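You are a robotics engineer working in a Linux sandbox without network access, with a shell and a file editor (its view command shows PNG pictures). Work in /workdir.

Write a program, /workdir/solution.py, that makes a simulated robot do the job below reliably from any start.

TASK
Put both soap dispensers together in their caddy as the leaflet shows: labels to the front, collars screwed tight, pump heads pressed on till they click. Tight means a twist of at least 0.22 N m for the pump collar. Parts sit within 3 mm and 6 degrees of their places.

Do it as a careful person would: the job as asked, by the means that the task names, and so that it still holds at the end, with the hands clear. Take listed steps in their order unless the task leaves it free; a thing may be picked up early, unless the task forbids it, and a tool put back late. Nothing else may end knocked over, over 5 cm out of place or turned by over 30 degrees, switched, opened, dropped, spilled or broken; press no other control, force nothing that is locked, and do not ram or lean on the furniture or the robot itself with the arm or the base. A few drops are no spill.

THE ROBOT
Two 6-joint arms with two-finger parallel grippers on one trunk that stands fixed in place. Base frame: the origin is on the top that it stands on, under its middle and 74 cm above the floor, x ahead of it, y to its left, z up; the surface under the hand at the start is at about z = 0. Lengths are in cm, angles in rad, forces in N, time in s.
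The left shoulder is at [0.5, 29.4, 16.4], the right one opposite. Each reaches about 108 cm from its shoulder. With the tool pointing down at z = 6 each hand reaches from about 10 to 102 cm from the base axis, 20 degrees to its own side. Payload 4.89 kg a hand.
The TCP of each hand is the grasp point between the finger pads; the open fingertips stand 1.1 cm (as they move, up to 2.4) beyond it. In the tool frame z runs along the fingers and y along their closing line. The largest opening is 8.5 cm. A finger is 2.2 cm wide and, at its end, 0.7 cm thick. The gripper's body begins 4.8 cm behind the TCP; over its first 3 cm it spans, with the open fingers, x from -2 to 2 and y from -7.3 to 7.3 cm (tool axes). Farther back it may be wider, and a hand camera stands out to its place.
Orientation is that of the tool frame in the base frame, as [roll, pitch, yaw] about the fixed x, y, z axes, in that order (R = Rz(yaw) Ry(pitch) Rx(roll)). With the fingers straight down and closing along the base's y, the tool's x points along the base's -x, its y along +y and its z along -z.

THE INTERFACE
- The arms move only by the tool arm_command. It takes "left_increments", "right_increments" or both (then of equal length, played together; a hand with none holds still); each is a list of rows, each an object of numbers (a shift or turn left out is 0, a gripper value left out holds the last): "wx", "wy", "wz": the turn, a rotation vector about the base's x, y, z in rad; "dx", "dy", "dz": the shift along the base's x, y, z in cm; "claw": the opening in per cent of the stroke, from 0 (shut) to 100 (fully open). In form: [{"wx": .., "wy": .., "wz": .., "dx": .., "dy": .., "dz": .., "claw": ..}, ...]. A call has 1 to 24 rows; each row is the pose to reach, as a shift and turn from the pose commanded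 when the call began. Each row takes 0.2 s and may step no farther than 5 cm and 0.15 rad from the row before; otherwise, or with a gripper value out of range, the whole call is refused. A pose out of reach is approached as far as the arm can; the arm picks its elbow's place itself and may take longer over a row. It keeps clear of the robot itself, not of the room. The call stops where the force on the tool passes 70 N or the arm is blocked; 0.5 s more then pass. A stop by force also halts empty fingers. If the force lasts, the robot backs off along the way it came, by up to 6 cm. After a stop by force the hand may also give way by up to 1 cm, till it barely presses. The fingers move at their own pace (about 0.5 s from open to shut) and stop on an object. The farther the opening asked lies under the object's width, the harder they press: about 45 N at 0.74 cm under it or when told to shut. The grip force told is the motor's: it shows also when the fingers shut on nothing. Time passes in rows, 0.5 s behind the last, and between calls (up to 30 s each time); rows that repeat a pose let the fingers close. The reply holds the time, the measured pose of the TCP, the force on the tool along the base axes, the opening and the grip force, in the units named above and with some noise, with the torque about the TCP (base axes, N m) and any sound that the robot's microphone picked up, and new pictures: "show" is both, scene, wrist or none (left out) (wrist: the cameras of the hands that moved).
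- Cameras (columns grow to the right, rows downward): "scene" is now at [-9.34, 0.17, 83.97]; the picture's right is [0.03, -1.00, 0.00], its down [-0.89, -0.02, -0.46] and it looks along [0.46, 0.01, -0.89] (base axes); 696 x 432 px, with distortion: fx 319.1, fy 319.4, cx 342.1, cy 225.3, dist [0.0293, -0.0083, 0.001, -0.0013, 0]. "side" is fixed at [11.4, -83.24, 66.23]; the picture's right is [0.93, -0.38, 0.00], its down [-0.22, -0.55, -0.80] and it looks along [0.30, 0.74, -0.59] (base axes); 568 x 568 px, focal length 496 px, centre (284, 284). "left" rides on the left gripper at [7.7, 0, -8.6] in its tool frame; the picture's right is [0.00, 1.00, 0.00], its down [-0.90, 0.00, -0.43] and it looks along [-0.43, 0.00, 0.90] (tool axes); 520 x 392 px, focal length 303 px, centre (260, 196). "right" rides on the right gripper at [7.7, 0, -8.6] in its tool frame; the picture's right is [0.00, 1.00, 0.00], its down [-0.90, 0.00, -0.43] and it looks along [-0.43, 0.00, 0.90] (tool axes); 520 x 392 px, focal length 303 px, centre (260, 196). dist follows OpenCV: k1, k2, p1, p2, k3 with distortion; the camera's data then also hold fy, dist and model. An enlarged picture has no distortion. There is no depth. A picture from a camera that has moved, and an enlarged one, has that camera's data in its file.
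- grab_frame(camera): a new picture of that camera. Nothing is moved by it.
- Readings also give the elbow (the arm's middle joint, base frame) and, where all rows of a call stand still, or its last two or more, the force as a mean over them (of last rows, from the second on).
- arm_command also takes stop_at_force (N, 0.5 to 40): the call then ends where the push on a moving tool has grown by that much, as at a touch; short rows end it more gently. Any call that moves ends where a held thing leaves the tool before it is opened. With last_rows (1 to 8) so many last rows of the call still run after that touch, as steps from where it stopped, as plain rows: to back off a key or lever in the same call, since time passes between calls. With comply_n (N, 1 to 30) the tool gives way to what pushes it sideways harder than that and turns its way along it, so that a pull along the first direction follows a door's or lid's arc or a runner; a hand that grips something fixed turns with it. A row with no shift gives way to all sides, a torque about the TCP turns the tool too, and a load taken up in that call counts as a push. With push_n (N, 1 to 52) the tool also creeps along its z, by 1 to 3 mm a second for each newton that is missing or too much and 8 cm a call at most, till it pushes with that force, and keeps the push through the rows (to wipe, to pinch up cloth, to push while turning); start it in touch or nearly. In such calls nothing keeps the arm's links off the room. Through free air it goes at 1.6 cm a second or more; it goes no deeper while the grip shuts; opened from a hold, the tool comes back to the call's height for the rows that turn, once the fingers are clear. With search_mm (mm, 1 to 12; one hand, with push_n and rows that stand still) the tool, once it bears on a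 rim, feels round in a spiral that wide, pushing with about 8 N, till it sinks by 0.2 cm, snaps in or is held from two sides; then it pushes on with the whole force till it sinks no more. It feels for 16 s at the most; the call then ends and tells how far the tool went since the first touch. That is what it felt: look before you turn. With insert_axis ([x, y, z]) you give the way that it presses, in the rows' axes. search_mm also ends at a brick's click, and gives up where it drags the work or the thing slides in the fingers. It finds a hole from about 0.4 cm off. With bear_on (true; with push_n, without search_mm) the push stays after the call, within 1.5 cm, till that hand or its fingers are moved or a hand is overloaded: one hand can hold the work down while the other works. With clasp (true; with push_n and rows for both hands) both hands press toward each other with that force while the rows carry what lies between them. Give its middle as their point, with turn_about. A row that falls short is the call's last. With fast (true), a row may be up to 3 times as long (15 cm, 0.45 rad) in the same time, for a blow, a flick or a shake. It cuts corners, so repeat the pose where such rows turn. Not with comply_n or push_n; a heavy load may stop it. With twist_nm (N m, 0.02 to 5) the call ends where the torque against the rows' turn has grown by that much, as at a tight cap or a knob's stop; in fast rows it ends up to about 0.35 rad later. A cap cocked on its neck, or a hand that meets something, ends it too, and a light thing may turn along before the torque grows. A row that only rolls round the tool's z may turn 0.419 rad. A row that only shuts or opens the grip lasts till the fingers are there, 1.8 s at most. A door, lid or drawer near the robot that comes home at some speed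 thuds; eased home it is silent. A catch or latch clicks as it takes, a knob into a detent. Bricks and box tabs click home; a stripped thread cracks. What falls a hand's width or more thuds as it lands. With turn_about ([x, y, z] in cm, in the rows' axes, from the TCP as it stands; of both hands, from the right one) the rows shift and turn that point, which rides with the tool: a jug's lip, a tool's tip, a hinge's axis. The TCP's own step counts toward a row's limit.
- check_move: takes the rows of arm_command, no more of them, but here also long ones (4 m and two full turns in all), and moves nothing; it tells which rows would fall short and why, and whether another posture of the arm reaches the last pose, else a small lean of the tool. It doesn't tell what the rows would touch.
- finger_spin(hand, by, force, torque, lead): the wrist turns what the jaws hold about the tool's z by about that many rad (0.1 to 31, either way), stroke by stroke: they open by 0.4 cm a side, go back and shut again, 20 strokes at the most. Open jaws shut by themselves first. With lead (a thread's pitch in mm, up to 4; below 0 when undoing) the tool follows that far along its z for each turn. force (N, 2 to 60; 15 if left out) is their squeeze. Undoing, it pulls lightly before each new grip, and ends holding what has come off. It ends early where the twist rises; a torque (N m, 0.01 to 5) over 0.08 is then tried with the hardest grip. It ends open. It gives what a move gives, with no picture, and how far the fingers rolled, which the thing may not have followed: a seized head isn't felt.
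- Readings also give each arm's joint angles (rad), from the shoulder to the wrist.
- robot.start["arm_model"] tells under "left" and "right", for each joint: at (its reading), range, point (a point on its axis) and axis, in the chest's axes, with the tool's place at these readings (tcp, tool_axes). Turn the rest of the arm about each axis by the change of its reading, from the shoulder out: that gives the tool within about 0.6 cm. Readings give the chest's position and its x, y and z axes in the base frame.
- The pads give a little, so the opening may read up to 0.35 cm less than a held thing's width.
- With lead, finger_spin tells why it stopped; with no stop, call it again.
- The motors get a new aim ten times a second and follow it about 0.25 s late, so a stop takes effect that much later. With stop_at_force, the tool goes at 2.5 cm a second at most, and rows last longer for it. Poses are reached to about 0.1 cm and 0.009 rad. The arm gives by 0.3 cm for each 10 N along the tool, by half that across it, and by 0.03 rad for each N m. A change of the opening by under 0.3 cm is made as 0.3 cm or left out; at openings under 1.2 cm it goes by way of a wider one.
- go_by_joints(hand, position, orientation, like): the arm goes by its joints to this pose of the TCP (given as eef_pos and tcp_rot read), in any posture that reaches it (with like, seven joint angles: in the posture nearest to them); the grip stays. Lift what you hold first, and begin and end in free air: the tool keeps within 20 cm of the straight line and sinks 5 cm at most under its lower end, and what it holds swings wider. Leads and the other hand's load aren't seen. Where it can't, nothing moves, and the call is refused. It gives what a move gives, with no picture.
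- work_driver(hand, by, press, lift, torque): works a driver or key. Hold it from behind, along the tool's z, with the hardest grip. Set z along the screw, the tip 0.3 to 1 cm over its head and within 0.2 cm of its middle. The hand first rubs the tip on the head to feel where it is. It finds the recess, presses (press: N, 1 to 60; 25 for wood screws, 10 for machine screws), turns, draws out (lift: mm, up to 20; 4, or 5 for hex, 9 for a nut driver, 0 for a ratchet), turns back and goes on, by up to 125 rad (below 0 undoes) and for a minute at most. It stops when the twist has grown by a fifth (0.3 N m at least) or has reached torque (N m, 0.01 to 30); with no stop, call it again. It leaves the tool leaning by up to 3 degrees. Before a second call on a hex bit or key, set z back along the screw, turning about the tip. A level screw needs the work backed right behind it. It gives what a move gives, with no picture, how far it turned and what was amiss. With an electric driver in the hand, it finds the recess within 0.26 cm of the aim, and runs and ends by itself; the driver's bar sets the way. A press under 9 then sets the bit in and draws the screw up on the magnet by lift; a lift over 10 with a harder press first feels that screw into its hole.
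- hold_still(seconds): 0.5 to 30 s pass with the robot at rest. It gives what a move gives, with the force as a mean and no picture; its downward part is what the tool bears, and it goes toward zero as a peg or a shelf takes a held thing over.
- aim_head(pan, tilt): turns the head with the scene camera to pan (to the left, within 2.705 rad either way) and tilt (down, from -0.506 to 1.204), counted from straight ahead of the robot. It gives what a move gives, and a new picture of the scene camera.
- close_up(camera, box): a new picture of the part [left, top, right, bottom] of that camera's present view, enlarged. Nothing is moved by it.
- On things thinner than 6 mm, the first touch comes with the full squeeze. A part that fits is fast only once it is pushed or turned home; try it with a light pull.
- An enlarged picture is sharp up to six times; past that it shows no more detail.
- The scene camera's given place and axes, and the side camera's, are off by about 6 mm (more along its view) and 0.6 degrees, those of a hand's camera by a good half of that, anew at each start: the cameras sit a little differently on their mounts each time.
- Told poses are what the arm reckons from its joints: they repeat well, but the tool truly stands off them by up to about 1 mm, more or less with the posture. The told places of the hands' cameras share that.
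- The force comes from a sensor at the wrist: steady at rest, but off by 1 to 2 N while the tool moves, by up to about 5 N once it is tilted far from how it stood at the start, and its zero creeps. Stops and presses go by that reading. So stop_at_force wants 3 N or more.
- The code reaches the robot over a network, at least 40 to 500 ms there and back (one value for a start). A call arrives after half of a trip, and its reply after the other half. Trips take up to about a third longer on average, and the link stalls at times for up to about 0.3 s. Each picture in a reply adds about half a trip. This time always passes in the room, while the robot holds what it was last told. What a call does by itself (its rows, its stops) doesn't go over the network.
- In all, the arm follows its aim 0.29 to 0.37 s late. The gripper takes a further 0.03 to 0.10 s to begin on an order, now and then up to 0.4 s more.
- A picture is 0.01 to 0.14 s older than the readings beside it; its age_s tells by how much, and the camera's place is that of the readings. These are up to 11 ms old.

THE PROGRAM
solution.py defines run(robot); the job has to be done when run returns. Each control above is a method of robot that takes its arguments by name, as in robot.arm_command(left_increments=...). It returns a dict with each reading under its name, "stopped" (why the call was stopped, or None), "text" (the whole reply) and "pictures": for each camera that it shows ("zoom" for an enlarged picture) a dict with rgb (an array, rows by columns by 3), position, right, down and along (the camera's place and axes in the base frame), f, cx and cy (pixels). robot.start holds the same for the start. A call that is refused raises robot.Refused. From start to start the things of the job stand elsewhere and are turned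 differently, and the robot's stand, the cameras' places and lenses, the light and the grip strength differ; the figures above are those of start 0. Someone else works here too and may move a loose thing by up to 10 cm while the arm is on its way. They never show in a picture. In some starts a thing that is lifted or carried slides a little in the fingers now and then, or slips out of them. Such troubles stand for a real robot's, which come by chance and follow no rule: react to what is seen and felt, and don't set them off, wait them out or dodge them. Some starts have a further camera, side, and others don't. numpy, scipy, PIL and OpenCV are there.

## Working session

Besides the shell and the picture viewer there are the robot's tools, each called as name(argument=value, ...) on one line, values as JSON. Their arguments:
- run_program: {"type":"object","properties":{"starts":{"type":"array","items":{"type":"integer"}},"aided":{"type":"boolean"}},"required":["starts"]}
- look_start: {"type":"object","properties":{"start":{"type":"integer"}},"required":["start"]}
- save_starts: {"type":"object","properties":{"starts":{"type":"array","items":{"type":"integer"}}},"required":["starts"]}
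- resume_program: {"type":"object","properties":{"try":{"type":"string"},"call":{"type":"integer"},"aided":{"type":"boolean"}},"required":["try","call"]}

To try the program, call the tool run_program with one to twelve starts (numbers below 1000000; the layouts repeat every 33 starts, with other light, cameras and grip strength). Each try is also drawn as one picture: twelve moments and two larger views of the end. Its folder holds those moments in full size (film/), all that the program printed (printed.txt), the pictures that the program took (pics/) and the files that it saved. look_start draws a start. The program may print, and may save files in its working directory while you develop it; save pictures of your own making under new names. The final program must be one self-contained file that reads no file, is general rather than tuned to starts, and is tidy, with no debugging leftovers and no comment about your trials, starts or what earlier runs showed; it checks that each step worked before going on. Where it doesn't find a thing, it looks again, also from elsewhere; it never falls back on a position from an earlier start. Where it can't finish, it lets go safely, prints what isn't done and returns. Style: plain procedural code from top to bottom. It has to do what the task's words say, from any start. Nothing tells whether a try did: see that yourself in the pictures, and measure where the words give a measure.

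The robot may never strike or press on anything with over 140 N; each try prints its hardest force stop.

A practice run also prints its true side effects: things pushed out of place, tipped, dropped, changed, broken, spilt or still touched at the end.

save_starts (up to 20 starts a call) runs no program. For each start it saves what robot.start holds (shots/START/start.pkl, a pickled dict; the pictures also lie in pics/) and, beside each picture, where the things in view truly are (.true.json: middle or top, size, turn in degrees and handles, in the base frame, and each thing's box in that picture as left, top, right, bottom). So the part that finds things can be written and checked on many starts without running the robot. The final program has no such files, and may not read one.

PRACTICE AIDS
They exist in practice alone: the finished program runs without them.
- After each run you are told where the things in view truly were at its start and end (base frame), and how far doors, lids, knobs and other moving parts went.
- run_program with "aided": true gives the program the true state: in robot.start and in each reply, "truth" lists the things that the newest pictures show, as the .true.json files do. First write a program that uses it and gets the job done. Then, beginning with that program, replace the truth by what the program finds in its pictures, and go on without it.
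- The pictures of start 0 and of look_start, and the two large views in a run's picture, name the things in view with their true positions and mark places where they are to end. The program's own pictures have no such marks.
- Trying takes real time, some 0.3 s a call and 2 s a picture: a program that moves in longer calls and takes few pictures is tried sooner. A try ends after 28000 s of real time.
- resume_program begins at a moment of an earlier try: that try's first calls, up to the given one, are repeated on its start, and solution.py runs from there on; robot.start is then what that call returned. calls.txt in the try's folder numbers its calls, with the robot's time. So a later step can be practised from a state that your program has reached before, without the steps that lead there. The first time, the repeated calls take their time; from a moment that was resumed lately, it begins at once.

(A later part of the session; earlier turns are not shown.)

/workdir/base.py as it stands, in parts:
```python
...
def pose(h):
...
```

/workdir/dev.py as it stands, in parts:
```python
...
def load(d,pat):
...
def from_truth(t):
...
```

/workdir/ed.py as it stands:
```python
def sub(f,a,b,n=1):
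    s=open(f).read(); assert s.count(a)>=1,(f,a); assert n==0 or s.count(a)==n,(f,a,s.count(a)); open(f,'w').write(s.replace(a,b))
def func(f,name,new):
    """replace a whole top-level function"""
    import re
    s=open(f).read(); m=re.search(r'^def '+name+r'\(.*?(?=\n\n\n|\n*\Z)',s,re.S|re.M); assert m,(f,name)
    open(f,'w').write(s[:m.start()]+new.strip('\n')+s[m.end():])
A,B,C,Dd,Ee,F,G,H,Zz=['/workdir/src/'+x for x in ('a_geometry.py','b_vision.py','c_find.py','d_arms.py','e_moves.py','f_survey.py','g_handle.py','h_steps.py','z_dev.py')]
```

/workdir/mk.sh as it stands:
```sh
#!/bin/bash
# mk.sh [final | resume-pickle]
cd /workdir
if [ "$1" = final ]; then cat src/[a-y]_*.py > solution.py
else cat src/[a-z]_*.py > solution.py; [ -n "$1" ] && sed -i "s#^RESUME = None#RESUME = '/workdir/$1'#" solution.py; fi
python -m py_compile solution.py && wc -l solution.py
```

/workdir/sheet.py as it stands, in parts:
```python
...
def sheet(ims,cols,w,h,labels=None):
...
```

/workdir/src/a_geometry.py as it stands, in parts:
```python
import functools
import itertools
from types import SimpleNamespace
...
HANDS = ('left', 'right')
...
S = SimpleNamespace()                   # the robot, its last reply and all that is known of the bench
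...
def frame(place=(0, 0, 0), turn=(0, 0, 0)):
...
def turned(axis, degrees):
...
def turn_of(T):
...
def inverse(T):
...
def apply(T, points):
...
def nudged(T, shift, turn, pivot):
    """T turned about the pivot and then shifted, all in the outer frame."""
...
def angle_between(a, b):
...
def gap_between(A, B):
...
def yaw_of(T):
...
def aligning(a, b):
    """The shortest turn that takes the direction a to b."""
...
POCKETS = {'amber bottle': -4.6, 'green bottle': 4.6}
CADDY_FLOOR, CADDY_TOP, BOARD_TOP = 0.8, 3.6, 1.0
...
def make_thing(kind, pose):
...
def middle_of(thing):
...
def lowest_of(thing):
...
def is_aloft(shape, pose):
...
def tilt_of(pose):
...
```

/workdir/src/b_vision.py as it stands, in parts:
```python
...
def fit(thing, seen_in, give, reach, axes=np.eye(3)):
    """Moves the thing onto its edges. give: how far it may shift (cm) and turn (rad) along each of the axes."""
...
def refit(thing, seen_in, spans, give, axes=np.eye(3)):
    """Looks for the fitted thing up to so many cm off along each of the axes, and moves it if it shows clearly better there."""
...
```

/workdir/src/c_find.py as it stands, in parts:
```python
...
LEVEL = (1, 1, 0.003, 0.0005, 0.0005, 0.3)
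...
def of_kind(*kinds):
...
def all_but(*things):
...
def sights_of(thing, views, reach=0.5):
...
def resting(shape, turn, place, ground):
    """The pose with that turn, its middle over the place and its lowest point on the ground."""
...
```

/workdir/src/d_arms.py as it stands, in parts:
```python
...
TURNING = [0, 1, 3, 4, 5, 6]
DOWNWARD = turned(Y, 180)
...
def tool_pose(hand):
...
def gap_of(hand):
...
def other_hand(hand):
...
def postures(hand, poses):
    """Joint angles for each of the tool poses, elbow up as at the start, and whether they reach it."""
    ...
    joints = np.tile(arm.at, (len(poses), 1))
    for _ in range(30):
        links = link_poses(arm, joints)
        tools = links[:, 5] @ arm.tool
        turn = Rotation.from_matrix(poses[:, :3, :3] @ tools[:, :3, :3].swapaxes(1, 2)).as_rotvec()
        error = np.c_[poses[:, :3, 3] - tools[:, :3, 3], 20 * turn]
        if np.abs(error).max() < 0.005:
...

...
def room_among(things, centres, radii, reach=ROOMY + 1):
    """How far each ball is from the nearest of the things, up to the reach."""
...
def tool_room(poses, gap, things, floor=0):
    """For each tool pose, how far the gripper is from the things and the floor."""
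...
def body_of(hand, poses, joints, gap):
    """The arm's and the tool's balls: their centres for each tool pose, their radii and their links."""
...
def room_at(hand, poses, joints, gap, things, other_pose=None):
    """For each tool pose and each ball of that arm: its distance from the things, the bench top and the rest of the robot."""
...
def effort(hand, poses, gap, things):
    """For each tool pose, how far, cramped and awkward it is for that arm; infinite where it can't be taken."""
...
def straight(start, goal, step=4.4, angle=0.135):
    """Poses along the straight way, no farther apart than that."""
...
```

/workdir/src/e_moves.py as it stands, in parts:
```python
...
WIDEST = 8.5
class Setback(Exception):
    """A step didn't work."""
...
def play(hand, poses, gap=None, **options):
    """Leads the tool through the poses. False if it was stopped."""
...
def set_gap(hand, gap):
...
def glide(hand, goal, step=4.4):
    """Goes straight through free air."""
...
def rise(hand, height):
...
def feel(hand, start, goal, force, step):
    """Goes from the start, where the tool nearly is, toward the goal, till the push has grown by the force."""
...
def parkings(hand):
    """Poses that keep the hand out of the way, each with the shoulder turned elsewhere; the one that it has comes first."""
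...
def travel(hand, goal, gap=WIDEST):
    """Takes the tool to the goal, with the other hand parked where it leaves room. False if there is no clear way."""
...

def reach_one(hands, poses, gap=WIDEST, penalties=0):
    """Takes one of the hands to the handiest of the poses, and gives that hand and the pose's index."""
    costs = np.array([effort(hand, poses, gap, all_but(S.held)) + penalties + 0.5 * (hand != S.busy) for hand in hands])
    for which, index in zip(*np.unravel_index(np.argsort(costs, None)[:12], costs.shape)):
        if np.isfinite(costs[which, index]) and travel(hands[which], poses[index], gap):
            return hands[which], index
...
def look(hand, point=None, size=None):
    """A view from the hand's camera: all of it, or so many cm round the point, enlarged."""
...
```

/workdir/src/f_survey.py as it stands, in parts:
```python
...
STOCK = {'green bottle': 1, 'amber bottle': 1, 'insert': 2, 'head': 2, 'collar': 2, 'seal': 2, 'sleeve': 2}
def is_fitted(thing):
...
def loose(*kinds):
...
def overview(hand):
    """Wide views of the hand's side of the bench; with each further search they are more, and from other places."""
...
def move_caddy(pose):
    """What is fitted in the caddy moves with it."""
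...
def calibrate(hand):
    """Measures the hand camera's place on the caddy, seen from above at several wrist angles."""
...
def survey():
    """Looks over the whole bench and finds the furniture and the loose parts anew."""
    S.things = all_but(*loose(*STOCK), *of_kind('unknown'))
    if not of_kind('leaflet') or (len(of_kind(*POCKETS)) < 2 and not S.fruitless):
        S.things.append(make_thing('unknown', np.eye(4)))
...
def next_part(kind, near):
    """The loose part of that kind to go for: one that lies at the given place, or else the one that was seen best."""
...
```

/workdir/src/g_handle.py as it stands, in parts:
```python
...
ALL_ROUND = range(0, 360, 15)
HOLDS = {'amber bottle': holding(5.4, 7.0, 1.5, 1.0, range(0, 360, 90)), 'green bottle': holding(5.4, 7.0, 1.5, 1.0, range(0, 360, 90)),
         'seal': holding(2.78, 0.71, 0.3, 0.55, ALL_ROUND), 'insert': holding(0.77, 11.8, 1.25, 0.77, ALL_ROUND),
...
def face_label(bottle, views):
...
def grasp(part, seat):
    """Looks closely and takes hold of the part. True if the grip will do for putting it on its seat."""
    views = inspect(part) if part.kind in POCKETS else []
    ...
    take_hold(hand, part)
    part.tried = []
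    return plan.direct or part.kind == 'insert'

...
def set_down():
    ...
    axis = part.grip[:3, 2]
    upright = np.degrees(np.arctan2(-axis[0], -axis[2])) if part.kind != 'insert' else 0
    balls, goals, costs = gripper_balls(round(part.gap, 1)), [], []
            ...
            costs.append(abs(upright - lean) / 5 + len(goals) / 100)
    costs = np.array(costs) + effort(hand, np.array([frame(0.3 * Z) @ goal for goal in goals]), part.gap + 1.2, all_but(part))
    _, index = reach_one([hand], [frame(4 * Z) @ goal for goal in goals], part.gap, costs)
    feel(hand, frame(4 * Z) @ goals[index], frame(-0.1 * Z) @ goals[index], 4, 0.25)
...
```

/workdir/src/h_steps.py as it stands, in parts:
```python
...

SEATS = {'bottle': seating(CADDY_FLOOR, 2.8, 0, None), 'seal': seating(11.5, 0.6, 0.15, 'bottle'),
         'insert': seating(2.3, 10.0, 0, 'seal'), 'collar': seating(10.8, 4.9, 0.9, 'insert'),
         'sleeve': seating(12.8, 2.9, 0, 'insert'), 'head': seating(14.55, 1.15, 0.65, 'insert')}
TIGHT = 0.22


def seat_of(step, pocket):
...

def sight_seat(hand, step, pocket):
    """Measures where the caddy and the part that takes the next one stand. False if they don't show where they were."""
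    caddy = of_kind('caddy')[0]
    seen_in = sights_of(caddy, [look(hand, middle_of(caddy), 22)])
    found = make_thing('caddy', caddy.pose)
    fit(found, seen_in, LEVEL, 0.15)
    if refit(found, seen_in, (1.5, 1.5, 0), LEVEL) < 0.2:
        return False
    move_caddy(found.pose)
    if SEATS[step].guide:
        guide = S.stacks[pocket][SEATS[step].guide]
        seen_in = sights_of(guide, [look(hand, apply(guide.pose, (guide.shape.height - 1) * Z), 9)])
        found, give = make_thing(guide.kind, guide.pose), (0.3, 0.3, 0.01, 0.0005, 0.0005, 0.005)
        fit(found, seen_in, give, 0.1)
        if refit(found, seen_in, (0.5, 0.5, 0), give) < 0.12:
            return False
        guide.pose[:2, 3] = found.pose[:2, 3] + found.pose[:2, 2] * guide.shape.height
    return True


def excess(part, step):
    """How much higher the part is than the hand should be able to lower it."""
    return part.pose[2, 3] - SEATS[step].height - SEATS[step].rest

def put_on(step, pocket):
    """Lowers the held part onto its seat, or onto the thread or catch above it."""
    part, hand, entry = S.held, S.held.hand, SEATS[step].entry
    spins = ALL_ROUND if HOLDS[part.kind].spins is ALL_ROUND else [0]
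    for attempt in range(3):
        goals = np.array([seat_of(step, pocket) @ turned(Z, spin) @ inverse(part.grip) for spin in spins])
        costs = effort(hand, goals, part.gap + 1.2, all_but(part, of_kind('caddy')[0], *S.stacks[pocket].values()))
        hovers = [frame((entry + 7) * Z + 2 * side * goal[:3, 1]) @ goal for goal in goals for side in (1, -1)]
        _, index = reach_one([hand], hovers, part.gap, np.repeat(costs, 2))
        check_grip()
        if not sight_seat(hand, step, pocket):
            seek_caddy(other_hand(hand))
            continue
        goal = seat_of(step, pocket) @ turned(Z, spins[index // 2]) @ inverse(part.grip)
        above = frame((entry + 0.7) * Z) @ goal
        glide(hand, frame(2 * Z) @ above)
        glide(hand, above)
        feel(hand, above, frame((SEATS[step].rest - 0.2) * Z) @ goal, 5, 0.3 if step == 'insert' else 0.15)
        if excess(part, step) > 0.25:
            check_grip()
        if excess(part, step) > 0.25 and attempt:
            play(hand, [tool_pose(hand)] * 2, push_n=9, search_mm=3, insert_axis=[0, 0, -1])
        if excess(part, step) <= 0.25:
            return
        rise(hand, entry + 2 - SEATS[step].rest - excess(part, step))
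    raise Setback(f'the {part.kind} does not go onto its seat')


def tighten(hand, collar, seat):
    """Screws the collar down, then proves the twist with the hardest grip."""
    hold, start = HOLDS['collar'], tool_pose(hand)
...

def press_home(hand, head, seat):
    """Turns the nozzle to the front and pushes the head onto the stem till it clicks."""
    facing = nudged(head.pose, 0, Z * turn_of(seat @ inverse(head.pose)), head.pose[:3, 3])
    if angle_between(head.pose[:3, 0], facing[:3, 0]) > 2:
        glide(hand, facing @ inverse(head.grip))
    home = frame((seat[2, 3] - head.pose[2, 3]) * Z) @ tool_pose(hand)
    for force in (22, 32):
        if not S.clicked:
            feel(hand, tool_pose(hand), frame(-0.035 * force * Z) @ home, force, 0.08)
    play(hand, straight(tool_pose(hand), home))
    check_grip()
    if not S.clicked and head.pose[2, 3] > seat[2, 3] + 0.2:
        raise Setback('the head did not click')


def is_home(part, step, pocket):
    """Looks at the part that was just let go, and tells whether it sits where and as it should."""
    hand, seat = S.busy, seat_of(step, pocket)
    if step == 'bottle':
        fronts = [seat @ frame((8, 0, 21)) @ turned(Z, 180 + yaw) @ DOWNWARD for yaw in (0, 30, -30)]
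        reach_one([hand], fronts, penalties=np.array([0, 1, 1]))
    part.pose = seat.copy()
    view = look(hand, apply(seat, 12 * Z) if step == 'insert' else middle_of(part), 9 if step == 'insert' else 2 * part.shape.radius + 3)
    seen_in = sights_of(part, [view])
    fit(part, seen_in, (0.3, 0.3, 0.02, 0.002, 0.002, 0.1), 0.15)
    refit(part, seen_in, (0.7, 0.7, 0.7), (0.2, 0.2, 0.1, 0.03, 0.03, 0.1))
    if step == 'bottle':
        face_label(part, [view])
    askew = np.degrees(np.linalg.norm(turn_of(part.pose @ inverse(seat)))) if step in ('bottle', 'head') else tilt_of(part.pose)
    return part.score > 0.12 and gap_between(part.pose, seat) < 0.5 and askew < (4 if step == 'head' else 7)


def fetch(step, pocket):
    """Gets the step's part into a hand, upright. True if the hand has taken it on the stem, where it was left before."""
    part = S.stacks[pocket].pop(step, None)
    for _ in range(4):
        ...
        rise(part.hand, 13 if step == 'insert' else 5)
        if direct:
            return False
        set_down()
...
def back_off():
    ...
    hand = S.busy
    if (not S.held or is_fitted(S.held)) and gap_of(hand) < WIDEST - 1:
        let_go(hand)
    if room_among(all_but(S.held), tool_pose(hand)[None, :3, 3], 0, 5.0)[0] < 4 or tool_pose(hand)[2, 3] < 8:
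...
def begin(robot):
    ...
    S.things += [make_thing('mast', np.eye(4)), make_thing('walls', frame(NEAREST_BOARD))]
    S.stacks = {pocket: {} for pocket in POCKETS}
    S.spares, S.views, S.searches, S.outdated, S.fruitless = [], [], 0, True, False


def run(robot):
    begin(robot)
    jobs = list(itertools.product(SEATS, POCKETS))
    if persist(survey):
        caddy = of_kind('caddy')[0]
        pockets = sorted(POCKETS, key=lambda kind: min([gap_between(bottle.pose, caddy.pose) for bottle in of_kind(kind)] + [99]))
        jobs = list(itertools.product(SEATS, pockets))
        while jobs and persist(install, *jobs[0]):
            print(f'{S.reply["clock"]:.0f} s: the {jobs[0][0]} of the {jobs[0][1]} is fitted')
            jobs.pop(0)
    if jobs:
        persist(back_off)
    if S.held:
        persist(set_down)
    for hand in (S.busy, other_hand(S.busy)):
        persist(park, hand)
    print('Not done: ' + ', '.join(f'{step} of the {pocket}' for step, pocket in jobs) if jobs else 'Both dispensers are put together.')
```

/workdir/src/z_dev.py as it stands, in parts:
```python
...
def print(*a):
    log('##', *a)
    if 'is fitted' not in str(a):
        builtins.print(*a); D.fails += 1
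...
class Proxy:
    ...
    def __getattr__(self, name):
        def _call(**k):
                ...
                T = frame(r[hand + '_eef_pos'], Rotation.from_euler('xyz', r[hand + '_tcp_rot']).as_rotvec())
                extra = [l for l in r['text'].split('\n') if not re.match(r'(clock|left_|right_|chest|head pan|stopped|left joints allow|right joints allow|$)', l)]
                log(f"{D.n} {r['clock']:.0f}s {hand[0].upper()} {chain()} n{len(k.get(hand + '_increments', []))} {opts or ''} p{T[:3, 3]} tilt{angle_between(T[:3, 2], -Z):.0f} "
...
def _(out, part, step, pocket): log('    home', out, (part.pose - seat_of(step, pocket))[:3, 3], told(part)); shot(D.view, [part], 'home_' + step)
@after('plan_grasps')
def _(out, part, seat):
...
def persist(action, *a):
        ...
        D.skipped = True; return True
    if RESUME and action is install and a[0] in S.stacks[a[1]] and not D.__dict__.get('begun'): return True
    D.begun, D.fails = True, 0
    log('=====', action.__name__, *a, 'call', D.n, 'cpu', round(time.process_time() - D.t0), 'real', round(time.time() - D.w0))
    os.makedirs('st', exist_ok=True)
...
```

```bash
cd /workdir && python - <<'E'
from ed import *
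func(H,'seating','''
def seating(height, entry, rest, slack, guide):
    """height: of the part's foot over the bench when it is home. entry: how much higher it may first touch.
    rest: how much higher it is when the hand has lowered it. slack: within so much of that, it is surely on its seat.
    guide: the part by which the hand aims."""
    return SimpleNamespace(height=height, entry=entry, rest=rest, slack=slack, guide=guide)
''')
s=open(H).read(); i=s.index("SEATS = {"); j=s.index("TIGHT = ")
open(H,'w').write(s[:i]+"""SEATS = {'bottle': seating(CADDY_FLOOR, 2.8, 0, 1.5, None), 'seal': seating(11.5, 0.6, 0.15, 0.25, 'bottle'),
         'insert': seating(2.3, 10.0, 0, 1.5, 'seal'), 'collar': seating(10.8, 4.9, 0.9, 0.4, 'insert'),
         'sleeve': seating(12.8, 2.9, 0, 1.2, 'insert'), 'head': seating(14.55, 1.15, 0.65, 0.25, 'insert')}
"""+s[j:])
func(H,'sight_seat','''
def sight_seat(hand, step, pocket):
    """Measures where the caddy and the part that takes the next one stand. False if the caddy doesn't show where it was."""
    caddy, stack = of_kind('caddy')[0], S.stacks[pocket]
    seen_in = sights_of(caddy, [look(hand, middle_of(caddy), 22)])
    found = make_thing('caddy', caddy.pose)
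    fit(found, seen_in, LEVEL, 0.15)
    if refit(found, seen_in, (1.5, 1.5, 0), LEVEL) < 0.2:
        return False
    move_caddy(found.pose)
    if SEATS[step].guide:
        guide = stack[SEATS[step].guide]
        seen_in = sights_of(guide, [look(hand, apply(guide.pose, (guide.shape.height - 1) * Z), 9)])
        found, give = make_thing(guide.kind, guide.pose), (0.3, 0.3, 0.01, 0.0005, 0.0005, 0.005)
        fit(found, seen_in, give, 0.1)
        if refit(found, seen_in, (0.5, 0.5, 0), give) > FAINT:
            guide.pose[:2, 3] = found.pose[:2, 3] + found.pose[:2, 2] * guide.shape.height
        elif guide is list(stack.values())[-1]:
            stack.popitem()
            raise Setback(f'the {guide.kind} no longer shows on its seat')
    return True
''')
sub(H,"TIGHT = 0.22\n","TIGHT = 0.22\nFAINT = 0.15\n")
func(H,'put_on','''
def put_on(step, pocket):
    """Lowers the held part onto its seat, or onto the thread or catch above it."""
    part, hand, seat = S.held, S.held.hand, SEATS[step]
    spins = ALL_ROUND if HOLDS[part.kind].spins is ALL_ROUND else [0]
    for attempt in range(3):
        goals = np.array([seat_of(step, pocket) @ turned(Z, spin) @ inverse(part.grip) for spin in spins])
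        costs = effort(hand, goals, WIDEST, all_but(part, of_kind('caddy')[0], *S.stacks[pocket].values()))
        hovers = [frame((seat.entry + 7) * Z + 2 * side * goal[:3, 1]) @ goal for goal in goals for side in (1, -1)]
        _, index = reach_one([hand], hovers, penalties=np.repeat(costs, 2))
        check_grip()
        if not sight_seat(hand, step, pocket):
            seek_caddy(other_hand(hand))
            continue
        goal = seat_of(step, pocket) @ turned(Z, spins[index // 2]) @ inverse(part.grip)
        above, bottom = frame((seat.entry + 0.7) * Z) @ goal, frame((seat.rest - 0.2) * Z) @ goal
        glide(hand, frame(2 * Z) @ above)
        glide(hand, above)
        feel(hand, above, bottom, 5, 0.3 if step == 'insert' else 0.15)
        if excess(part, step) > 0.25:
            check_grip()
        if 0.25 < excess(part, step) < seat.slack:
            feel(hand, tool_pose(hand), bottom, 5, 0.15)
        elif excess(part, step) > seat.slack and attempt:
            play(hand, [tool_pose(hand)] * 2, push_n=9, search_mm=3, insert_axis=[0, 0, -1])
        if excess(part, step) < seat.slack:
            return
        rise(hand, seat.entry + 2 - seat.rest - excess(part, step))
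    raise Setback(f'the {part.kind} does not go onto its seat')
''')
func(H,'press_home','''
def press_home(hand, head, seat):
    """Turns the nozzle to the front and pushes the head onto the stem till it clicks. True if it is on."""
    facing = nudged(head.pose, 0, Z * turn_of(seat @ inverse(head.pose)), head.pose[:3, 3])
    if angle_between(head.pose[:3, 0], facing[:3, 0]) > 2:
        glide(hand, facing @ inverse(head.grip))
    home = frame((seat[2, 3] - head.pose[2, 3]) * Z) @ tool_pose(hand)
    for force in (22, 32):
        if not S.clicked:
            feel(hand, tool_pose(hand), frame(-0.035 * force * Z) @ home, force, 0.08)
    play(hand, straight(tool_pose(hand), home))
    check_grip()
    return S.clicked or head.pose[2, 3] < seat[2, 3] + 0.2
''')
func(H,'is_home','''
def is_home(part, step, pocket):
    """Looks at the part that was just let go, a second time if need be, and tells whether it sits where and as it should."""
    hand, seat = S.busy, seat_of(step, pocket)
    aim, size = (apply(seat, 12 * Z), 9) if step == 'insert' else (apply(seat, part.shape.middle), 2 * part.shape.radius + 3)
    for bearings in ((0, 15, -15) if step == 'bottle' else (), (35, -35, 55, -55)):
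        if bearings:
            fronts = [seat @ turned(Z, bearing) @ frame((8, 0, 22 - seat[2, 3])) @ turned(Z, 180) @ DOWNWARD for bearing in bearings]
            reach_one([hand], fronts, penalties=np.abs(bearings) / 15)
        view, part.pose = look(hand, aim, size), seat
        seen_in = sights_of(part, [view])
        fit(part, seen_in, (0.3, 0.3, 0.02, 0.002, 0.002, 0.1), 0.15)
        refit(part, seen_in, (0.7, 0.7, 0.7), (0.2, 0.2, 0.1, 0.03, 0.03, 0.1))
        if step == 'bottle':
            face_label(part, [view])
        askew = np.degrees(np.linalg.norm(turn_of(part.pose @ inverse(seat)))) if step in ('bottle', 'head') else tilt_of(part.pose)
        if part.score > FAINT and gap_between(part.pose, seat) < 0.5 and askew < (4 if step == 'head' else 7):
            return True
    return False
''')
func(H,'fetch','''
def fetch(kind, step, pocket):
    """Gets the step's part into a hand, upright. True if the hand has taken it on the stem, where it was left before."""
    for _ in range(4):
        if S.held:
            set_down()
        part = next_part(kind, seat_of(step, pocket))
        direct = grasp(part, seat_of(step, pocket))
        if SEATS[step].guide == 'insert' and np.hypot(*(part.pose - seat_of(step, pocket))[:2, 3]) < 0.5 and excess(part, step) < 0.5:
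            return True
        rise(part.hand, 13 if step == 'insert' else 5)
        if direct:
            return False
    raise Setback(f'the {kind} could not be stood upright')


def open_jobs():
    """The steps still to do, in the leaflet's order. The bottle in hand goes first; one that gives trouble waits for the other."""
    pockets = sorted(S.stacks, key=lambda pocket: -1 if S.held and S.held.kind == pocket else S.attempts['bottle', pocket] // 3)
    return [(step, pocket) for step in SEATS for pocket in pockets if step not in S.stacks[pocket]]
''')
func(H,'install','''
def install():
    """Fetches the part for the next step, fits it and checks it."""
    step, pocket = open_jobs()[0]
    kind, S.clicked = pocket if step == 'bottle' else step, False
    S.attempts[step, pocket] += 1
    if (S.held and S.held.kind == kind and S.held.direct) or not fetch(kind, step, pocket):
        put_on(step, pocket)
    part, hand, seat = S.held, S.held.hand, seat_of(step, pocket)
    if step == 'collar':
        tighten(hand, part, seat)
    pressed = step != 'head' or press_home(hand, part, seat)
    let_go(hand)
    rise(hand, 6)
    if not (is_home(part, step, pocket) and pressed):
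        raise Setback(f'the {kind} does not sit as it should')
    part.pose = frame(np.r_[(part.pose - seat)[:2, 3], 0]) @ seat
    S.stacks[pocket][step] = part
    print(f'{S.reply["clock"]:.0f} s: the {step} is fitted ({pocket})')
''')
sub(H,"        direct = grasp(part, seat_of(step, pocket))\n","        grasp(part, seat_of(step, pocket))\n")
sub(H,"        if direct:\n","        if part.direct:\n")
sub(G,"""    part.tried = []
    return plan.direct or part.kind == 'insert'""","""    part.tried, part.direct = [], plan.direct or part.kind == 'insert'""")
sub(G,'''"""Looks closely and takes hold of the part. True if the grip will do for putting it on its seat."""''','''"""Looks closely and takes hold of the part; it is held direct if that grip will do for putting it on its seat."""''')
sub(H,"    if (not S.held or is_fitted(S.held)) and gap_of(hand) < WIDEST - 1:\n","    if not S.held and S.reply[hand + '_grip_force'] > 3:\n")
sub(H,"    S.stacks = {pocket: {} for pocket in POCKETS}\n","    S.stacks, S.attempts = {pocket: {} for pocket in POCKETS}, collections.Counter()\n")
sub(A,"import functools\n","import collections\nimport functools\n")
func(H,'run','''
def run(robot):
    begin(robot)
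    if persist(survey):
        for bottle in sorted(of_kind(*POCKETS), key=lambda bottle: gap_between(bottle.pose, of_kind('caddy')[0].pose)):
            S.stacks[bottle.kind] = S.stacks.pop(bottle.kind)
        while open_jobs() and sum(S.attempts.values()) < 60 and persist(install):
            pass
    if open_jobs():
        persist(back_off)
    if S.held:
        persist(set_down)
    for hand in (S.busy, other_hand(S.busy)):
        persist(park, hand, parkings(hand))
    undone = ', '.join(f'{step} ({pocket})' for step, pocket in open_jobs())
    print(f'Not done: {undone}' if undone else 'Both dispensers are put together.')
''')
sub(F,"    S.things = all_but(*loose(*STOCK), *of_kind('unknown'))\n","    S.things = all_but(*[part for part in loose(*STOCK) if not is_aloft(part.shape, part.pose)], *of_kind('unknown'))\n")
sub(G,"_, index = reach_one([hand], [frame(4 * Z) @ goal for goal in goals], part.gap, costs)","_, index = reach_one([hand], [frame(4 * Z) @ goal for goal in goals], penalties=costs)")
sub(G,"for goal in goals]), part.gap + 1.2, all_but(part))","for goal in goals]), WIDEST, all_but(part))")
sub(Ee,"def reach_one(hands, poses, gap=WIDEST, penalties=0):","def reach_one(hands, poses, penalties=0):")
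sub(Ee,"effort(hand, poses, gap, all_but(S.held))","effort(hand, poses, WIDEST, all_but(S.held))")
sub(Ee,"travel(hands[which], poses[index], gap)","travel(hands[which], poses[index])")
# dev wrapper
sub(Zz,"    if RESUME and action is install and a[0] in S.stacks[a[1]] and not D.__dict__.get('begun'): return True\n","")
sub(Zz,"log('=====', action.__name__, *a, 'call'","log('=====', action.__name__, open_jobs()[:1], 'call'")
sub(Zz,"|left joints allow|right joints allow|$)'","|left joints allow|right joints allow|hardest press|stops so far|$)'")
sub(Zz,"@after('plan_grasps')","""@after('fit_mount')
def _(out, hand, *a): log('    mount', hand, np.round(out, 2))
@after('plan_grasps')""")
sub(Zz,"if 'is fitted' not in str(a):","if 'is fitted' not in str(a) and 'put together' not in str(a):")
E
./mk.sh; cat > kin.py <<'E'
"""Kinematic dry run of the planner on true layouts (no vision, no contact)."""
import sys; from dev import *
from tab import things as true_things
class Refused(Exception): pass
class Fake:
    Refused=Refused
    def __init__(s,start): s.start=start; s.r=dict(start); s.rows=0; s.minroom=9
    def arm_command(s,**k):
        hand='left' if 'left_increments' in k else 'right'; rows=k[hand+'_increments']; now=tool_pose(hand); r=dict(s.r)
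        row=rows[-1]; T=nudged(now,np.array([row[a] for a in('dx','dy','dz')]),np.array([row[a] for a in('wx','wy','wz')]),now[:3,3])
        q,ok=postures(hand,T[None])
        if not ok[0]: s.bad.append(('unreach',hand,T[:3,3].round(1)))
        r[hand+'_eef_pos']=T[:3,3]; r[hand+'_tcp_rot']=Rotation.from_matrix(T[:3,:3]).as_euler('xyz'); j=np.zeros(7); j[TURNING]=q[0]; r[hand+'_joint angles']=j
        if 'claw' in rows[0]: r[hand+'_finger_gap']=rows[0]['claw']*.085
        r['clock']+=len(rows)*.2+.8; r['stopped']=None; r['text']=''; s.r=r; return r
def setup(n,rng):
    start=pickle.load(open(f'/workdir/shots/{n}/start.pkl','rb')); R=Fake(start); R.bad=[]; begin(R); TT=[]
    for t in true_things(n):
        th=from_truth(t)
        if th is None: continue
        if t['tilt']:
            h=rng.uniform(0,360); turn=turned(Z,h)@turned(Y,t['tilt'])@turned(Z,90*rng.integers(4)); P=resting(th.shape,turn,np.array(t['centre']),max(0,t['foot_top_z'][0])); th.pose=P
        th.score=.5; TT.append(th)
    b=[t for t in TT if t.kind=='pump board']
    if not b: i=[t for t in TT if t.kind=='insert'][0]; b=[make_thing('pump board',frame(np.r_[np.mean([x.pose[:2,3] for x in TT if x.kind=='head'],0)+(2.7,0),0])@turned(Z,180))]; TT+=b
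    if not [t for t in TT if t.kind=='basket']: TT.append(make_thing('basket',frame(b[0].pose[:3,3]+(1,-30.5,0))@turned(Z,180)))
    return R,TT,b[0]
def take_hold(hand,part):
    set_gap(hand,HOLDS[part.kind].width-.1); part.hand,part.gap,part.grip=hand,gap_of(hand),inverse(tool_pose(hand))@part.pose; S.held=part
def stub():
    import dev
    g=vars(dev)
    g.update(look=lambda *a:None,recognise=lambda *a:None,face_label=lambda *a:True,label_signs=lambda *a:np.array([1.,-1,-1,-1]),check_grip=lambda:None,sight_seat=lambda *a:True,take_hold=take_hold,
      score_of=lambda *a:1,sights_of=lambda *a:[],eye_pose=lambda v:frame((30,0,40)),tighten=lambda h,c,s:setattr(S,'held',None),press_home=lambda *a:True,fit=lambda *a:1,refit=lambda *a:1,fit_mount=lambda *a:[1],sights=lambda *a:[])
    def survey(): raise Setback('survey')
    g['survey']=survey
    old=g['let_go']
    def let_go(hand):
        p=S.held; old(hand)
        if p and lowest_of(p)<.5 and p.kind!='insert' and tilt_of(p.pose)<22: p.pose=resting(p.shape,frame(turn=aligning(p.pose[:3,2],Z))@p.pose,middle_of(p),0)
    g['let_go']=let_go
    oldsd=g['set_down']
    def set_down(): p=S.held; S.sd.append(p.kind[:5]); oldsd(); S.sd[-1]+='%.0f'%tilt_of(p.pose)
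    g['set_down']=set_down
    g['print']=lambda *a:(S.msgs.append(a[0]) if 'fitted' not in a[0] else None)
if __name__=='__main__':
  stub()
  for n in map(int,sys.argv[1:]):
    t0=time.time(); R,TT,b=setup(n%100,np.random.default_rng(n)); S.msgs=[]; S.sd=[]
    S.things.append(make_thing('unknown',np.eye(4))); nv=[len(overview('right'))]; of_kind('walls')[0].pose=frame(b.pose[:3,3]); nv.append(len(overview('left')))
    S.things+=[t for t in TT if t.kind=='caddy']; calibrate('left'); calibrate('right'); S.fruitless=True
    S.things=all_but(*of_kind('unknown','caddy'))+TT; S.outdated=False; t1=S.reply['clock']; nv+=[len(overview('right')),len(overview('left'))]
    for k,c in STOCK.items():
        while len(of_kind(k))<c:
            S.held=make_thing(k,np.eye(4)); p=free_spots(1)[0]; S.held.pose=frame(p); S.things.append(S.held); S.held.score=.5; S.held=None; S.sd.append('+'+k)
    t2=S.reply['clock']
    while open_jobs() and persist(install): pass
    print(n,'views',nv,len(S.calibrated),'t %.0f %.0f'%(t1,S.reply['clock']-t2),'cpu %.0f'%(time.time()-t0),'OPEN %d'%len(open_jobs()) if open_jobs() else 'ok',S.sd,S.msgs[:3],R.bad[:2],flush=True)
E
export OPENBLAS_NUM_THREADS=1; (python kin.py $(seq 0 2 32) > /tmp/k0 2>&1 & python kin.py $(seq 1 2 31) > /tmp/k1 2>&1; wait); sort -n /tmp/k0 /tmp/k1 | cut -c1-330
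```

```text
1683 solution.py
Still running in the background as job /tmp/bash_jobs.1000/99993602ae79 (pid 4868).
```

```bash
sort -n /tmp/k0 /tmp/k1 | cut -c1-330; top -bn1 | head -12
```

```text
0 views [3, 3, 5, 6] 2 t 56 817 cpu 105 OPEN 3 ['colla30', 'sleev30', 'sleev30', 'sleev30', 'sleev30', 'sleev30', 'sleev30', 'sleev30', 'sleev30', 'sleev30', 'sleev30', 'sleev30', 'sleev30', 'sleev30', 'sleev30', 'sleev30', 'sleev30', 'sleev30', 'sleev30', 'sleev30', 'sleev30', 'sleev30', 'sleev30', 'sleev30', 'sleev30', 'sleev3
1 views [3, 3, 5, 7] 2 t 56 615 cpu 92 OPEN 10 ['seal160', 'seal175', 'seal170', 'seal160', 'seal160', 'seal160', 'seal160', 'seal160', 'seal160', 'seal160', 'seal160', 'seal160', 'seal160', 'seal160', 'seal160', 'seal160', 'seal160', 'seal160', 'seal160', 'seal160', 'seal160', 'seal160', 'seal160', 'seal160', 'seal160', 'seal16
2 views [3, 3, 5, 7] 2 t 56 579 cpu 95 OPEN 10 ['seal30', 'seal30', 'seal30', 'seal30', 'seal30', 'seal30', 'seal30', 'seal30', 'seal30', 'seal30', 'seal30', 'seal30', 'seal30', 'seal30', 'seal30', 'seal30', 'seal30', 'seal30', 'seal30', 'seal30', 'seal30', 'seal30', 'seal30', 'seal30', 'seal30', 'seal30', 'seal30', 'seal30', 's
3 views [3, 3, 5, 7] 2 t 55 19 cpu 127 OPEN 12 ['amber', 'amber', 'amber', 'amber', 'amber', 'amber', 'amber', 'amber'] ['110 s: no clear way was found', '110 s: no clear way was found', '110 s: no clear way was found'] []
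4 views [3, 3, 5, 6] 2 t 55 338 cpu 16 ok ['colla30'] [] []
5 views [3, 3, 5, 7] 2 t 55 156 cpu 16 OPEN 11 ['green30', 'amber175', 'amber170'] ['95 s: the amber bottle cannot be reached', '97 s: the amber bottle cannot be reached', '100 s: the amber bottle cannot be reached'] []
6 views [3, 3, 5, 6] 2 t 57 775 cpu 100 OPEN 3 ['seal60', 'sleev', 'sleev30', 'sleev30', 'sleev30', 'sleev30', 'sleev30', 'sleev30', 'sleev30', 'sleev30', 'sleev30', 'sleev30', 'sleev30', 'sleev30', 'sleev30', 'sleev30', 'sleev30', 'sleev30', 'sleev30', 'sleev30', 'sleev30', 'sleev30', 'sleev30', 'sleev30', 'sleev30', 'sleev30',
7 views [3, 3, 5, 7] 2 t 56 343 cpu 10 ok [] [] []
8 views [3, 3, 5, 7] 2 t 55 836 cpu 57 OPEN 12 ['amber175', 'amber170', 'amber170', 'amber170', 'amber170', 'amber170', 'amber170', 'amber170', 'amber170', 'amber170', 'amber170', 'amber170', 'amber170', 'amber170', 'amber170', 'amber170', 'amber170', 'amber170', 'amber170', 'amber170', 'amber170', 'amber170', 'amber170', 'amber
9 views [3, 3, 5, 6] 2 t 55 758 cpu 50 OPEN 12 ['amber90', 'amber90', 'amber90', 'amber90', 'amber90', 'amber90', 'amber90', 'amber90', 'amber90', 'amber90', 'amber90', 'amber90', 'amber90', 'amber90', 'amber90', 'amber90', 'amber90', 'amber90', 'amber90', 'amber90', 'amber90', 'amber90', 'amber90', 'amber90', 'amber90', 'amber9
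10 views [3, 3, 5, 4] 2 t 57 368 cpu 17 ok ['seal30', 'colla30'] [] []
11 views [3, 3, 5, 7] 2 t 56 739 cpu 77 OPEN 11 ['green60', 'green60', 'green60', 'green60', 'green60', 'green60', 'green60', 'green60', 'green60', 'green60', 'green60', 'green60', 'green60', 'green60', 'green60', 'green60', 'green60', 'green60', 'green60', 'green60', 'green60', 'green60', 'green60', 'green60', 'green60', 'green
12 views [3, 3, 5, 7] 2 t 55 63 cpu 12 OPEN 10 [] ['154 s: no clear way to the seal was found', '154 s: no clear way to the seal was found', '154 s: no clear way to the seal was found'] []
13 views [3, 3, 5, 7] 2 t 56 413 cpu 15 ok ['amber30', 'green30', 'seal30'] [] []
14 views [3, 3, 5, 6] 2 t 55 727 cpu 85 OPEN 4 ['colla30', 'sleev', 'sleev30', 'sleev30', 'sleev30', 'sleev30', 'sleev30', 'sleev30', 'sleev30', 'sleev30', 'sleev30', 'sleev30', 'sleev30', 'sleev30', 'sleev30', 'sleev30', 'sleev30', 'sleev30', 'sleev30', 'sleev30', 'sleev30', 'sleev30', 'sleev30', 'sleev30', 'sleev30', 'sleev30'
15 views [3, 3, 5, 7] 2 t 55 320 cpu 10 ok [] [] []
16 views [3, 3, 5, 7] 2 t 55 956 cpu 59 OPEN 12 ['amber175', 'amber170', 'amber170', 'amber175', 'amber170', 'amber170', 'amber175', 'amber170', 'amber170', 'amber175', 'amber170', 'amber170', 'amber175', 'amber170', 'amber170', 'amber175', 'amber170', 'amber170', 'amber175', 'amber170', 'amber170', 'amber175', 'amber170', 'ambe
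17 views [3, 3, 5, 6] 2 t 55 694 cpu 82 OPEN 4 ['sleev', 'sleev30', 'sleev30', 'sleev30', 'sleev30', 'sleev30', 'sleev30', 'sleev30', 'sleev30', 'sleev30', 'sleev30', 'sleev30', 'sleev30', 'sleev30', 'sleev30', 'sleev30', 'sleev30', 'sleev30', 'sleev30', 'sleev30', 'sleev30', 'sleev30', 'sleev30', 'sleev30', 'sleev30', 'sleev30'
18 views [3, 3, 5, 6] 2 t 55 359 cpu 16 ok ['seal30', 'colla30'] [] []
19 views [3, 3, 5, 6] 2 t 55 322 cpu 14 ok ['colla30'] [] []
20 views [3, 3, 5, 6] 2 t 56 347 cpu 11 ok ['amber30'] [] []
21 views [3, 3, 5, 7] 2 t 55 387 cpu 15 ok ['green30', 'green60', 'seal30'] [] [('unreach', 'left', array([23.6, 18.7,  7.8])), ('unreach', 'left', array([23.6, 18.7,  7.8]))]
23 views [3, 3, 5, 7] 2 t 56 372 cpu 12 ok ['amber30'] [] []
top - 12:12:11 up  4:03,  0 users,  load average: 2.02, 1.77, 1.05
Tasks: 84 total, 3 running, 81 sleep, 0 d-sleep, 0 stopped, 0 zombie
%Cpu(s): 90.9 us,  9.1 sy,  0.0 ni,  0.0 id,  0.0 wa,  0.0 hi,  0.0 si,  0.0 st 
MiB Mem :   3984.7 total,   3361.0 free,    525.8 used,    318.3 buff/cache     
MiB Swap:      0.0 total,      0.0 free,      0.0 used.   3458.9 avail Mem 

  PID USER      PR  NI    VIRT    RES    SHR S  %CPU  %MEM     TIME+ COMMAND
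 4877 agent     20   0  441376 138100  47652 R 100.0   3.4   9:37.34 python3.13
 4880 agent     20   0  450288 132388  47676 R  95.6   3.2   9:34.03 python3.13
 4901 agent     20   0    8484   5568   3312 R   4.8   0.1   0:00.01 top
    1 root      10 -10   67980  13788  10076 S   0.0   0.3   1:12.12 process_a+
    2 root      20   0       0      0      0 S   0.0   0.0   0:00.00 kthreadd
```

```bash
cd /workdir && kill -- -$(cat /tmp/bash_jobs.1000/99993602ae79/pid); python - <<'E'
from ed import *
sub(G,"np.arctan2(-axis[0], -axis[2])","np.arctan2(axis[0], -axis[2])")
sub('kin.py',"    while open_jobs() and persist(install): pass\n","""    for _ in range(30):
        if not open_jobs() or len(S.msgs)>2 or len(S.sd)>8: break
        try: install()
        except Setback as e: S.msgs.append(str(e)); back_off()
""")
sub('kin.py',"S.sd.append(p.kind[:5]); oldsd()","S.sd.append(p.kind[:5]+'(%.0f,%.0f)%s'%(*p.pose[:2,3],p.hand[0])); oldsd()")
E
cat > /tmp/q10.py <<'E'
import sys; sys.path.insert(0,'/workdir')
from kin import *
n=int(sys.argv[1]); R,TT,b=setup(n,np.random.default_rng(n)); of_kind('walls')[0].pose=frame(b.pose[:3,3]); S.things+=TT
def why(hand,T,gap,things):
    q,ok=postures(hand,T[None])
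    if not ok[0]: return 'unreach'+str(q[0].round(2))
    c,r,l=body_of(hand,T[None],q,gap); room=room_at(hand,T[None],q,gap,things)[0]; i=room.argmin()
    d={t.kind:room_among([t],c[:,i:i+1],r[i:i+1])[0,0] for t in things}; k=min(d,key=d.get)
    return f'{room[i]:.2f} link{l[i]} {k if abs(d[k]-room[i])<.01 else "self"} q{q[0].round(2)}'
for part in of_kind(sys.argv[2]):
    print(part.kind,part.pose[:3,3],tilt_of(part.pose))
    for T,lean,lift in grips_on(part,[0])[::3 if part.kind not in POCKETS else 1]:
        g=HOLDS[part.kind].width+1
        print('  yaw%4.0f'%(yaw_of(T)%360-180),'room %.2f'%tool_room(T[None],g,S.things)[0],' | '.join(why(h,T,g,all_but(part)) for h in HANDS))
E
export OPENBLAS_NUM_THREADS=1; python /tmp/q10.py 4 collar; python /tmp/q10.py 12 seal;  python /tmp/q10.py 20 'amber bottle'
```

```text
collar [ 26.9 -16.1   1. ] 0.00011459665254114654
  yaw -48 room 0.44 0.44 link5 pump board q[1.01 0.51 1.78 2.29 1.57 0.17] | 0.44 link5 pump board q[ 0.48 -0.09  2.56  2.48  1.57  1.32]
  yaw  -3 room 0.44 0.44 link5 pump board q[1.01 0.51 1.78 2.29 1.57 0.95] | 0.44 link5 pump board q[ 0.48 -0.09  2.56  2.48  1.57  0.53]
  yaw  42 room 0.44 0.44 link5 pump board q[1.01 0.51 1.78 2.29 1.57 1.74] | 0.44 link5 pump board q[ 0.48 -0.09  2.56  2.48  1.57 -0.26]
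  yaw  87 room 0.44 0.44 link5 pump board q[1.01 0.51 1.78 2.29 1.57 2.53] | 0.44 link5 pump board q[ 0.48 -0.09  2.56  2.48  1.57 -1.04]
  yaw 132 room 0.44 unreach[ 1.01  0.51  1.78  2.29  1.57 -2.97] | 0.44 link5 pump board q[ 0.48 -0.09  2.57  2.48  1.57 -1.83]
  yaw 177 room 0.44 0.44 link5 pump board q[ 1.01  0.51  1.78  2.29  1.57 -2.19] | 0.44 link5 pump board q[ 0.48 -0.09  2.57  2.48  1.57 -2.61]
  yaw-138 room 0.44 0.44 link5 pump board q[ 1.01  0.51  1.78  2.29  1.57 -1.4 ] | 0.44 link5 pump board q[ 0.48 -0.09  2.57  2.48  1.57  2.89]
  yaw -93 room 0.44 0.44 link5 pump board q[ 1.01  0.51  1.78  2.29  1.57 -0.62] | 0.44 link5 pump board q[ 0.48 -0.09  2.57  2.48  1.57  2.1 ]
collar [ 28. -33.   1.] 0.00011459665254114654
  yaw-180 room 0.44 -2.53 link1 mast q[ 1.11  0.84  1.18  2.02  1.57 -2.03] | unreach[-0.21 -0.47  2.76  2.31  1.57  2.93]
  yaw-135 room 0.44 -2.53 link1 mast q[ 1.11  0.84  1.18  2.02  1.57 -1.24] | unreach[-0.21 -0.47  2.76  2.31  1.57  2.15]
  yaw -90 room 0.44 -2.53 link1 mast q[ 1.11  0.84  1.18  2.02  1.57 -0.46] | unreach[-0.21 -0.47  2.76  2.31  1.57  1.36]
  yaw -45 room 0.44 -2.52 link1 mast q[1.11 0.84 1.18 2.02 1.57 0.33] | unreach[-0.21 -0.47  2.76  2.31  1.57  0.57]
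  yaw   0 room 0.44 -2.52 link1 mast q[1.11 0.84 1.18 2.02 1.57 1.11] | unreach[-0.21 -0.47  2.76  2.31  1.57 -0.21]
  yaw  45 room 0.44 -2.52 link1 mast q[1.11 0.84 1.18 2.02 1.57 1.9 ] | unreach[-0.21 -0.47  2.76  2.31  1.57 -1.  ]
  yaw  90 room 0.44 -2.52 link1 mast q[1.11 0.84 1.18 2.02 1.57 2.68] | unreach[-0.21 -0.47  2.76  2.31  1.57 -1.78]
  yaw 135 room 0.44 -2.52 link1 mast q[ 1.11  0.84  1.18  2.02  1.57 -2.81] | unreach[-0.21 -0.47  2.76  2.31  1.57 -2.57]
seal [10.8 25.2  0. ] 0.00011459665254114654
  yaw  26 room 0.52 unreach[ 0.42 -1.06  2.76  1.83  1.57  0.87] | 0.52 link5 self q[1.3  0.63 1.6  2.22 1.57 0.85]
  yaw  71 room -0.43 unreach[ 0.42 -1.06  2.76  1.82  1.57  1.66] | -0.43 link5 green bottle q[1.3  0.63 1.6  2.22 1.57 0.06]
  yaw 116 room 0.52 unreach[ 0.42 -1.06  2.76  1.82  1.57  2.44] | 0.52 link5 self q[ 1.3   0.63  1.6   2.22  1.57 -0.73]
  yaw 161 room -1.20 unreach[ 0.42 -1.06  2.76  1.82  1.57 -3.06] | -1.20 link5 green bottle q[ 1.3   0.63  1.6   2.22  1.57 -1.51]
  yaw-154 room 0.52 unreach[ 0.42 -1.06  2.76  1.82  1.57 -2.27] | 0.52 link5 self q[ 1.3   0.63  1.6   2.22  1.57 -2.3 ]
  yaw-109 room -0.43 unreach[ 0.42 -1.06  2.76  1.82  1.57 -1.48] | unreach[ 1.3   0.63  1.6   2.22  1.57 -3.08]
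  yaw -64 room 0.37 unreach[ 0.42 -1.06  2.76  1.82  1.57 -0.7 ] | 0.37 link5 self q[1.3  0.63 1.6  2.22 1.57 2.42]
  yaw -19 room 0.52 unreach[ 0.42 -1.06  2.76  1.83  1.57  0.09] | 0.52 link5 self q[1.3  0.63 1.6  2.22 1.57 1.63]
seal [39.8 26.4  1. ] 0.00011459347208369784
  yaw 129 room 0.52 0.52 link5 bottle board q[0.06 0.01 2.46 2.48 1.57 2.32] | 0.52 link5 bottle board q[ 0.94  0.8   1.26  2.05  1.57 -1.32]
  yaw 174 room 0.52 unreach[0.06 0.01 2.46 2.48 1.57 3.1 ] | 0.52 link5 bottle board q[ 0.94  0.8   1.26  2.05  1.57 -2.1 ]
  yaw-141 room 0.52 0.52 link5 bottle board q[ 0.06  0.01  2.46  2.48  1.57 -2.4 ] | 0.52 link5 bottle board q[ 0.94  0.8   1.26  2.05  1.57 -2.89]
  yaw -96 room 0.17 0.17 link5 amber bottle q[ 0.06  0.01  2.46  2.48  1.57 -1.61] | 0.17 link5 amber bottle q[0.94 0.8  1.26 2.05 1.57 2.61]
  yaw -51 room 0.52 0.52 link5 bottle board q[ 0.06  0.01  2.46  2.48  1.57 -0.83] | 0.52 link5 bottle board q[0.94 0.8  1.26 2.05 1.57 1.83]
  yaw  -6 room 0.52 0.52 link5 bottle board q[ 0.06  0.01  2.46  2.48  1.57 -0.04] | 0.52 link5 bottle board q[0.94 0.8  1.26 2.05 1.57 1.04]
  yaw  39 room 0.52 0.52 link5 bottle board q[0.06 0.01 2.46 2.48 1.57 0.74] | 0.52 link5 bottle board q[0.94 0.8  1.26 2.05 1.57 0.25]
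  yaw  84 room 0.52 0.52 link5 bottle board q[0.06 0.01 2.46 2.48 1.57 1.53] | 0.52 link5 bottle board q[ 0.94  0.8   1.26  2.05  1.57 -0.53]
amber bottle [19.4 29.2  0. ] 0.00011459665254114654
  yaw  81 room 0.54 unreach[-0.04 -0.99  2.76  1.77  1.57  1.37] | -0.00 link1 mast q[ 1.2   0.67  1.38  2.05  1.57 -0.21]
  yaw 171 room 0.54 unreach[-0.05 -0.99  2.76  1.77  1.57  2.94] | -0.00 link1 mast q[ 1.2   0.67  1.38  2.05  1.57 -1.79]
  yaw -99 room 0.54 unreach[-0.05 -0.99  2.76  1.77  1.57 -1.77] | -0.00 link1 mast q[1.2  0.67 1.38 2.05 1.57 2.93]
  yaw  -9 room 0.54 unreach[-0.05 -0.99  2.76  1.77  1.57 -0.2 ] | -0.00 link1 mast q[1.2  0.67 1.38 2.05 1.57 1.36]
```

```bash
cd /workdir && python - <<'E'
import pickle,cv2,numpy as np
from sheet import sheet
s=pickle.load(open('shots/0/start.pkl','rb')); print(np.round(s['arm_model']['left']['range'],2).tolist())
ims=[]
for n in range(40):
    s=pickle.load(open(f'shots/{n}/start.pkl','rb'))
    for c in ('side','scene'):
        p=s['pictures'].get(c)
        if not p: continue
        R=np.array([p['right'],p['down'],p['along']]); im=(255*(p['rgb']/255.)**.6).astype('u1').copy()
        def pr(q):
            l=R@(np.array(q,float)-p['position']); return (int(l[0]/l[2]*p['f']+p['cx']),int(l[1]/l[2]*p['f']+p['cy'])) if l[2]>5 else (-99,-99)
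        a=pr((-12,0,15))
        if 'head pan, tilt' in s and c=='side' and 20<a[0]<im.shape[1]-20 and 0<a[1]<im.shape[0]:
            for x in (0,-12):
                for z in range(0,90,5): cv2.circle(im,pr((x,0,z)),1,(0,255,0),-1)
            for t in np.arange(0,6.3,.3): cv2.circle(im,pr((6.5*np.cos(t),6.5*np.sin(t),0)),1,(255,0,0),-1)
            ims.append(im); print(n,c,p['position'],s['pictures']['scene']['position'])
print(len(ims))
cv2.imwrite('v/a.png',sheet(ims[:4],2,640,640)[:,:,::-1])
E
```

```text
[[-2.97, 2.97], [-1.66, 1.95], [0.0, 0.0], [0.03, 2.86], [-1.15, 4.76], [-2.97, 2.97], [-3.05, 3.05]]
15 side [ 43.6  -48.59  90.23] [-9.26  0.9  84.1 ]
25 side [27.74 58.04 97.28] [-9.09  0.86 84.26]
28 side [ 31.17 -91.95  64.27] [-9.42e+00 -1.00e-02  8.39e+01]
3
```

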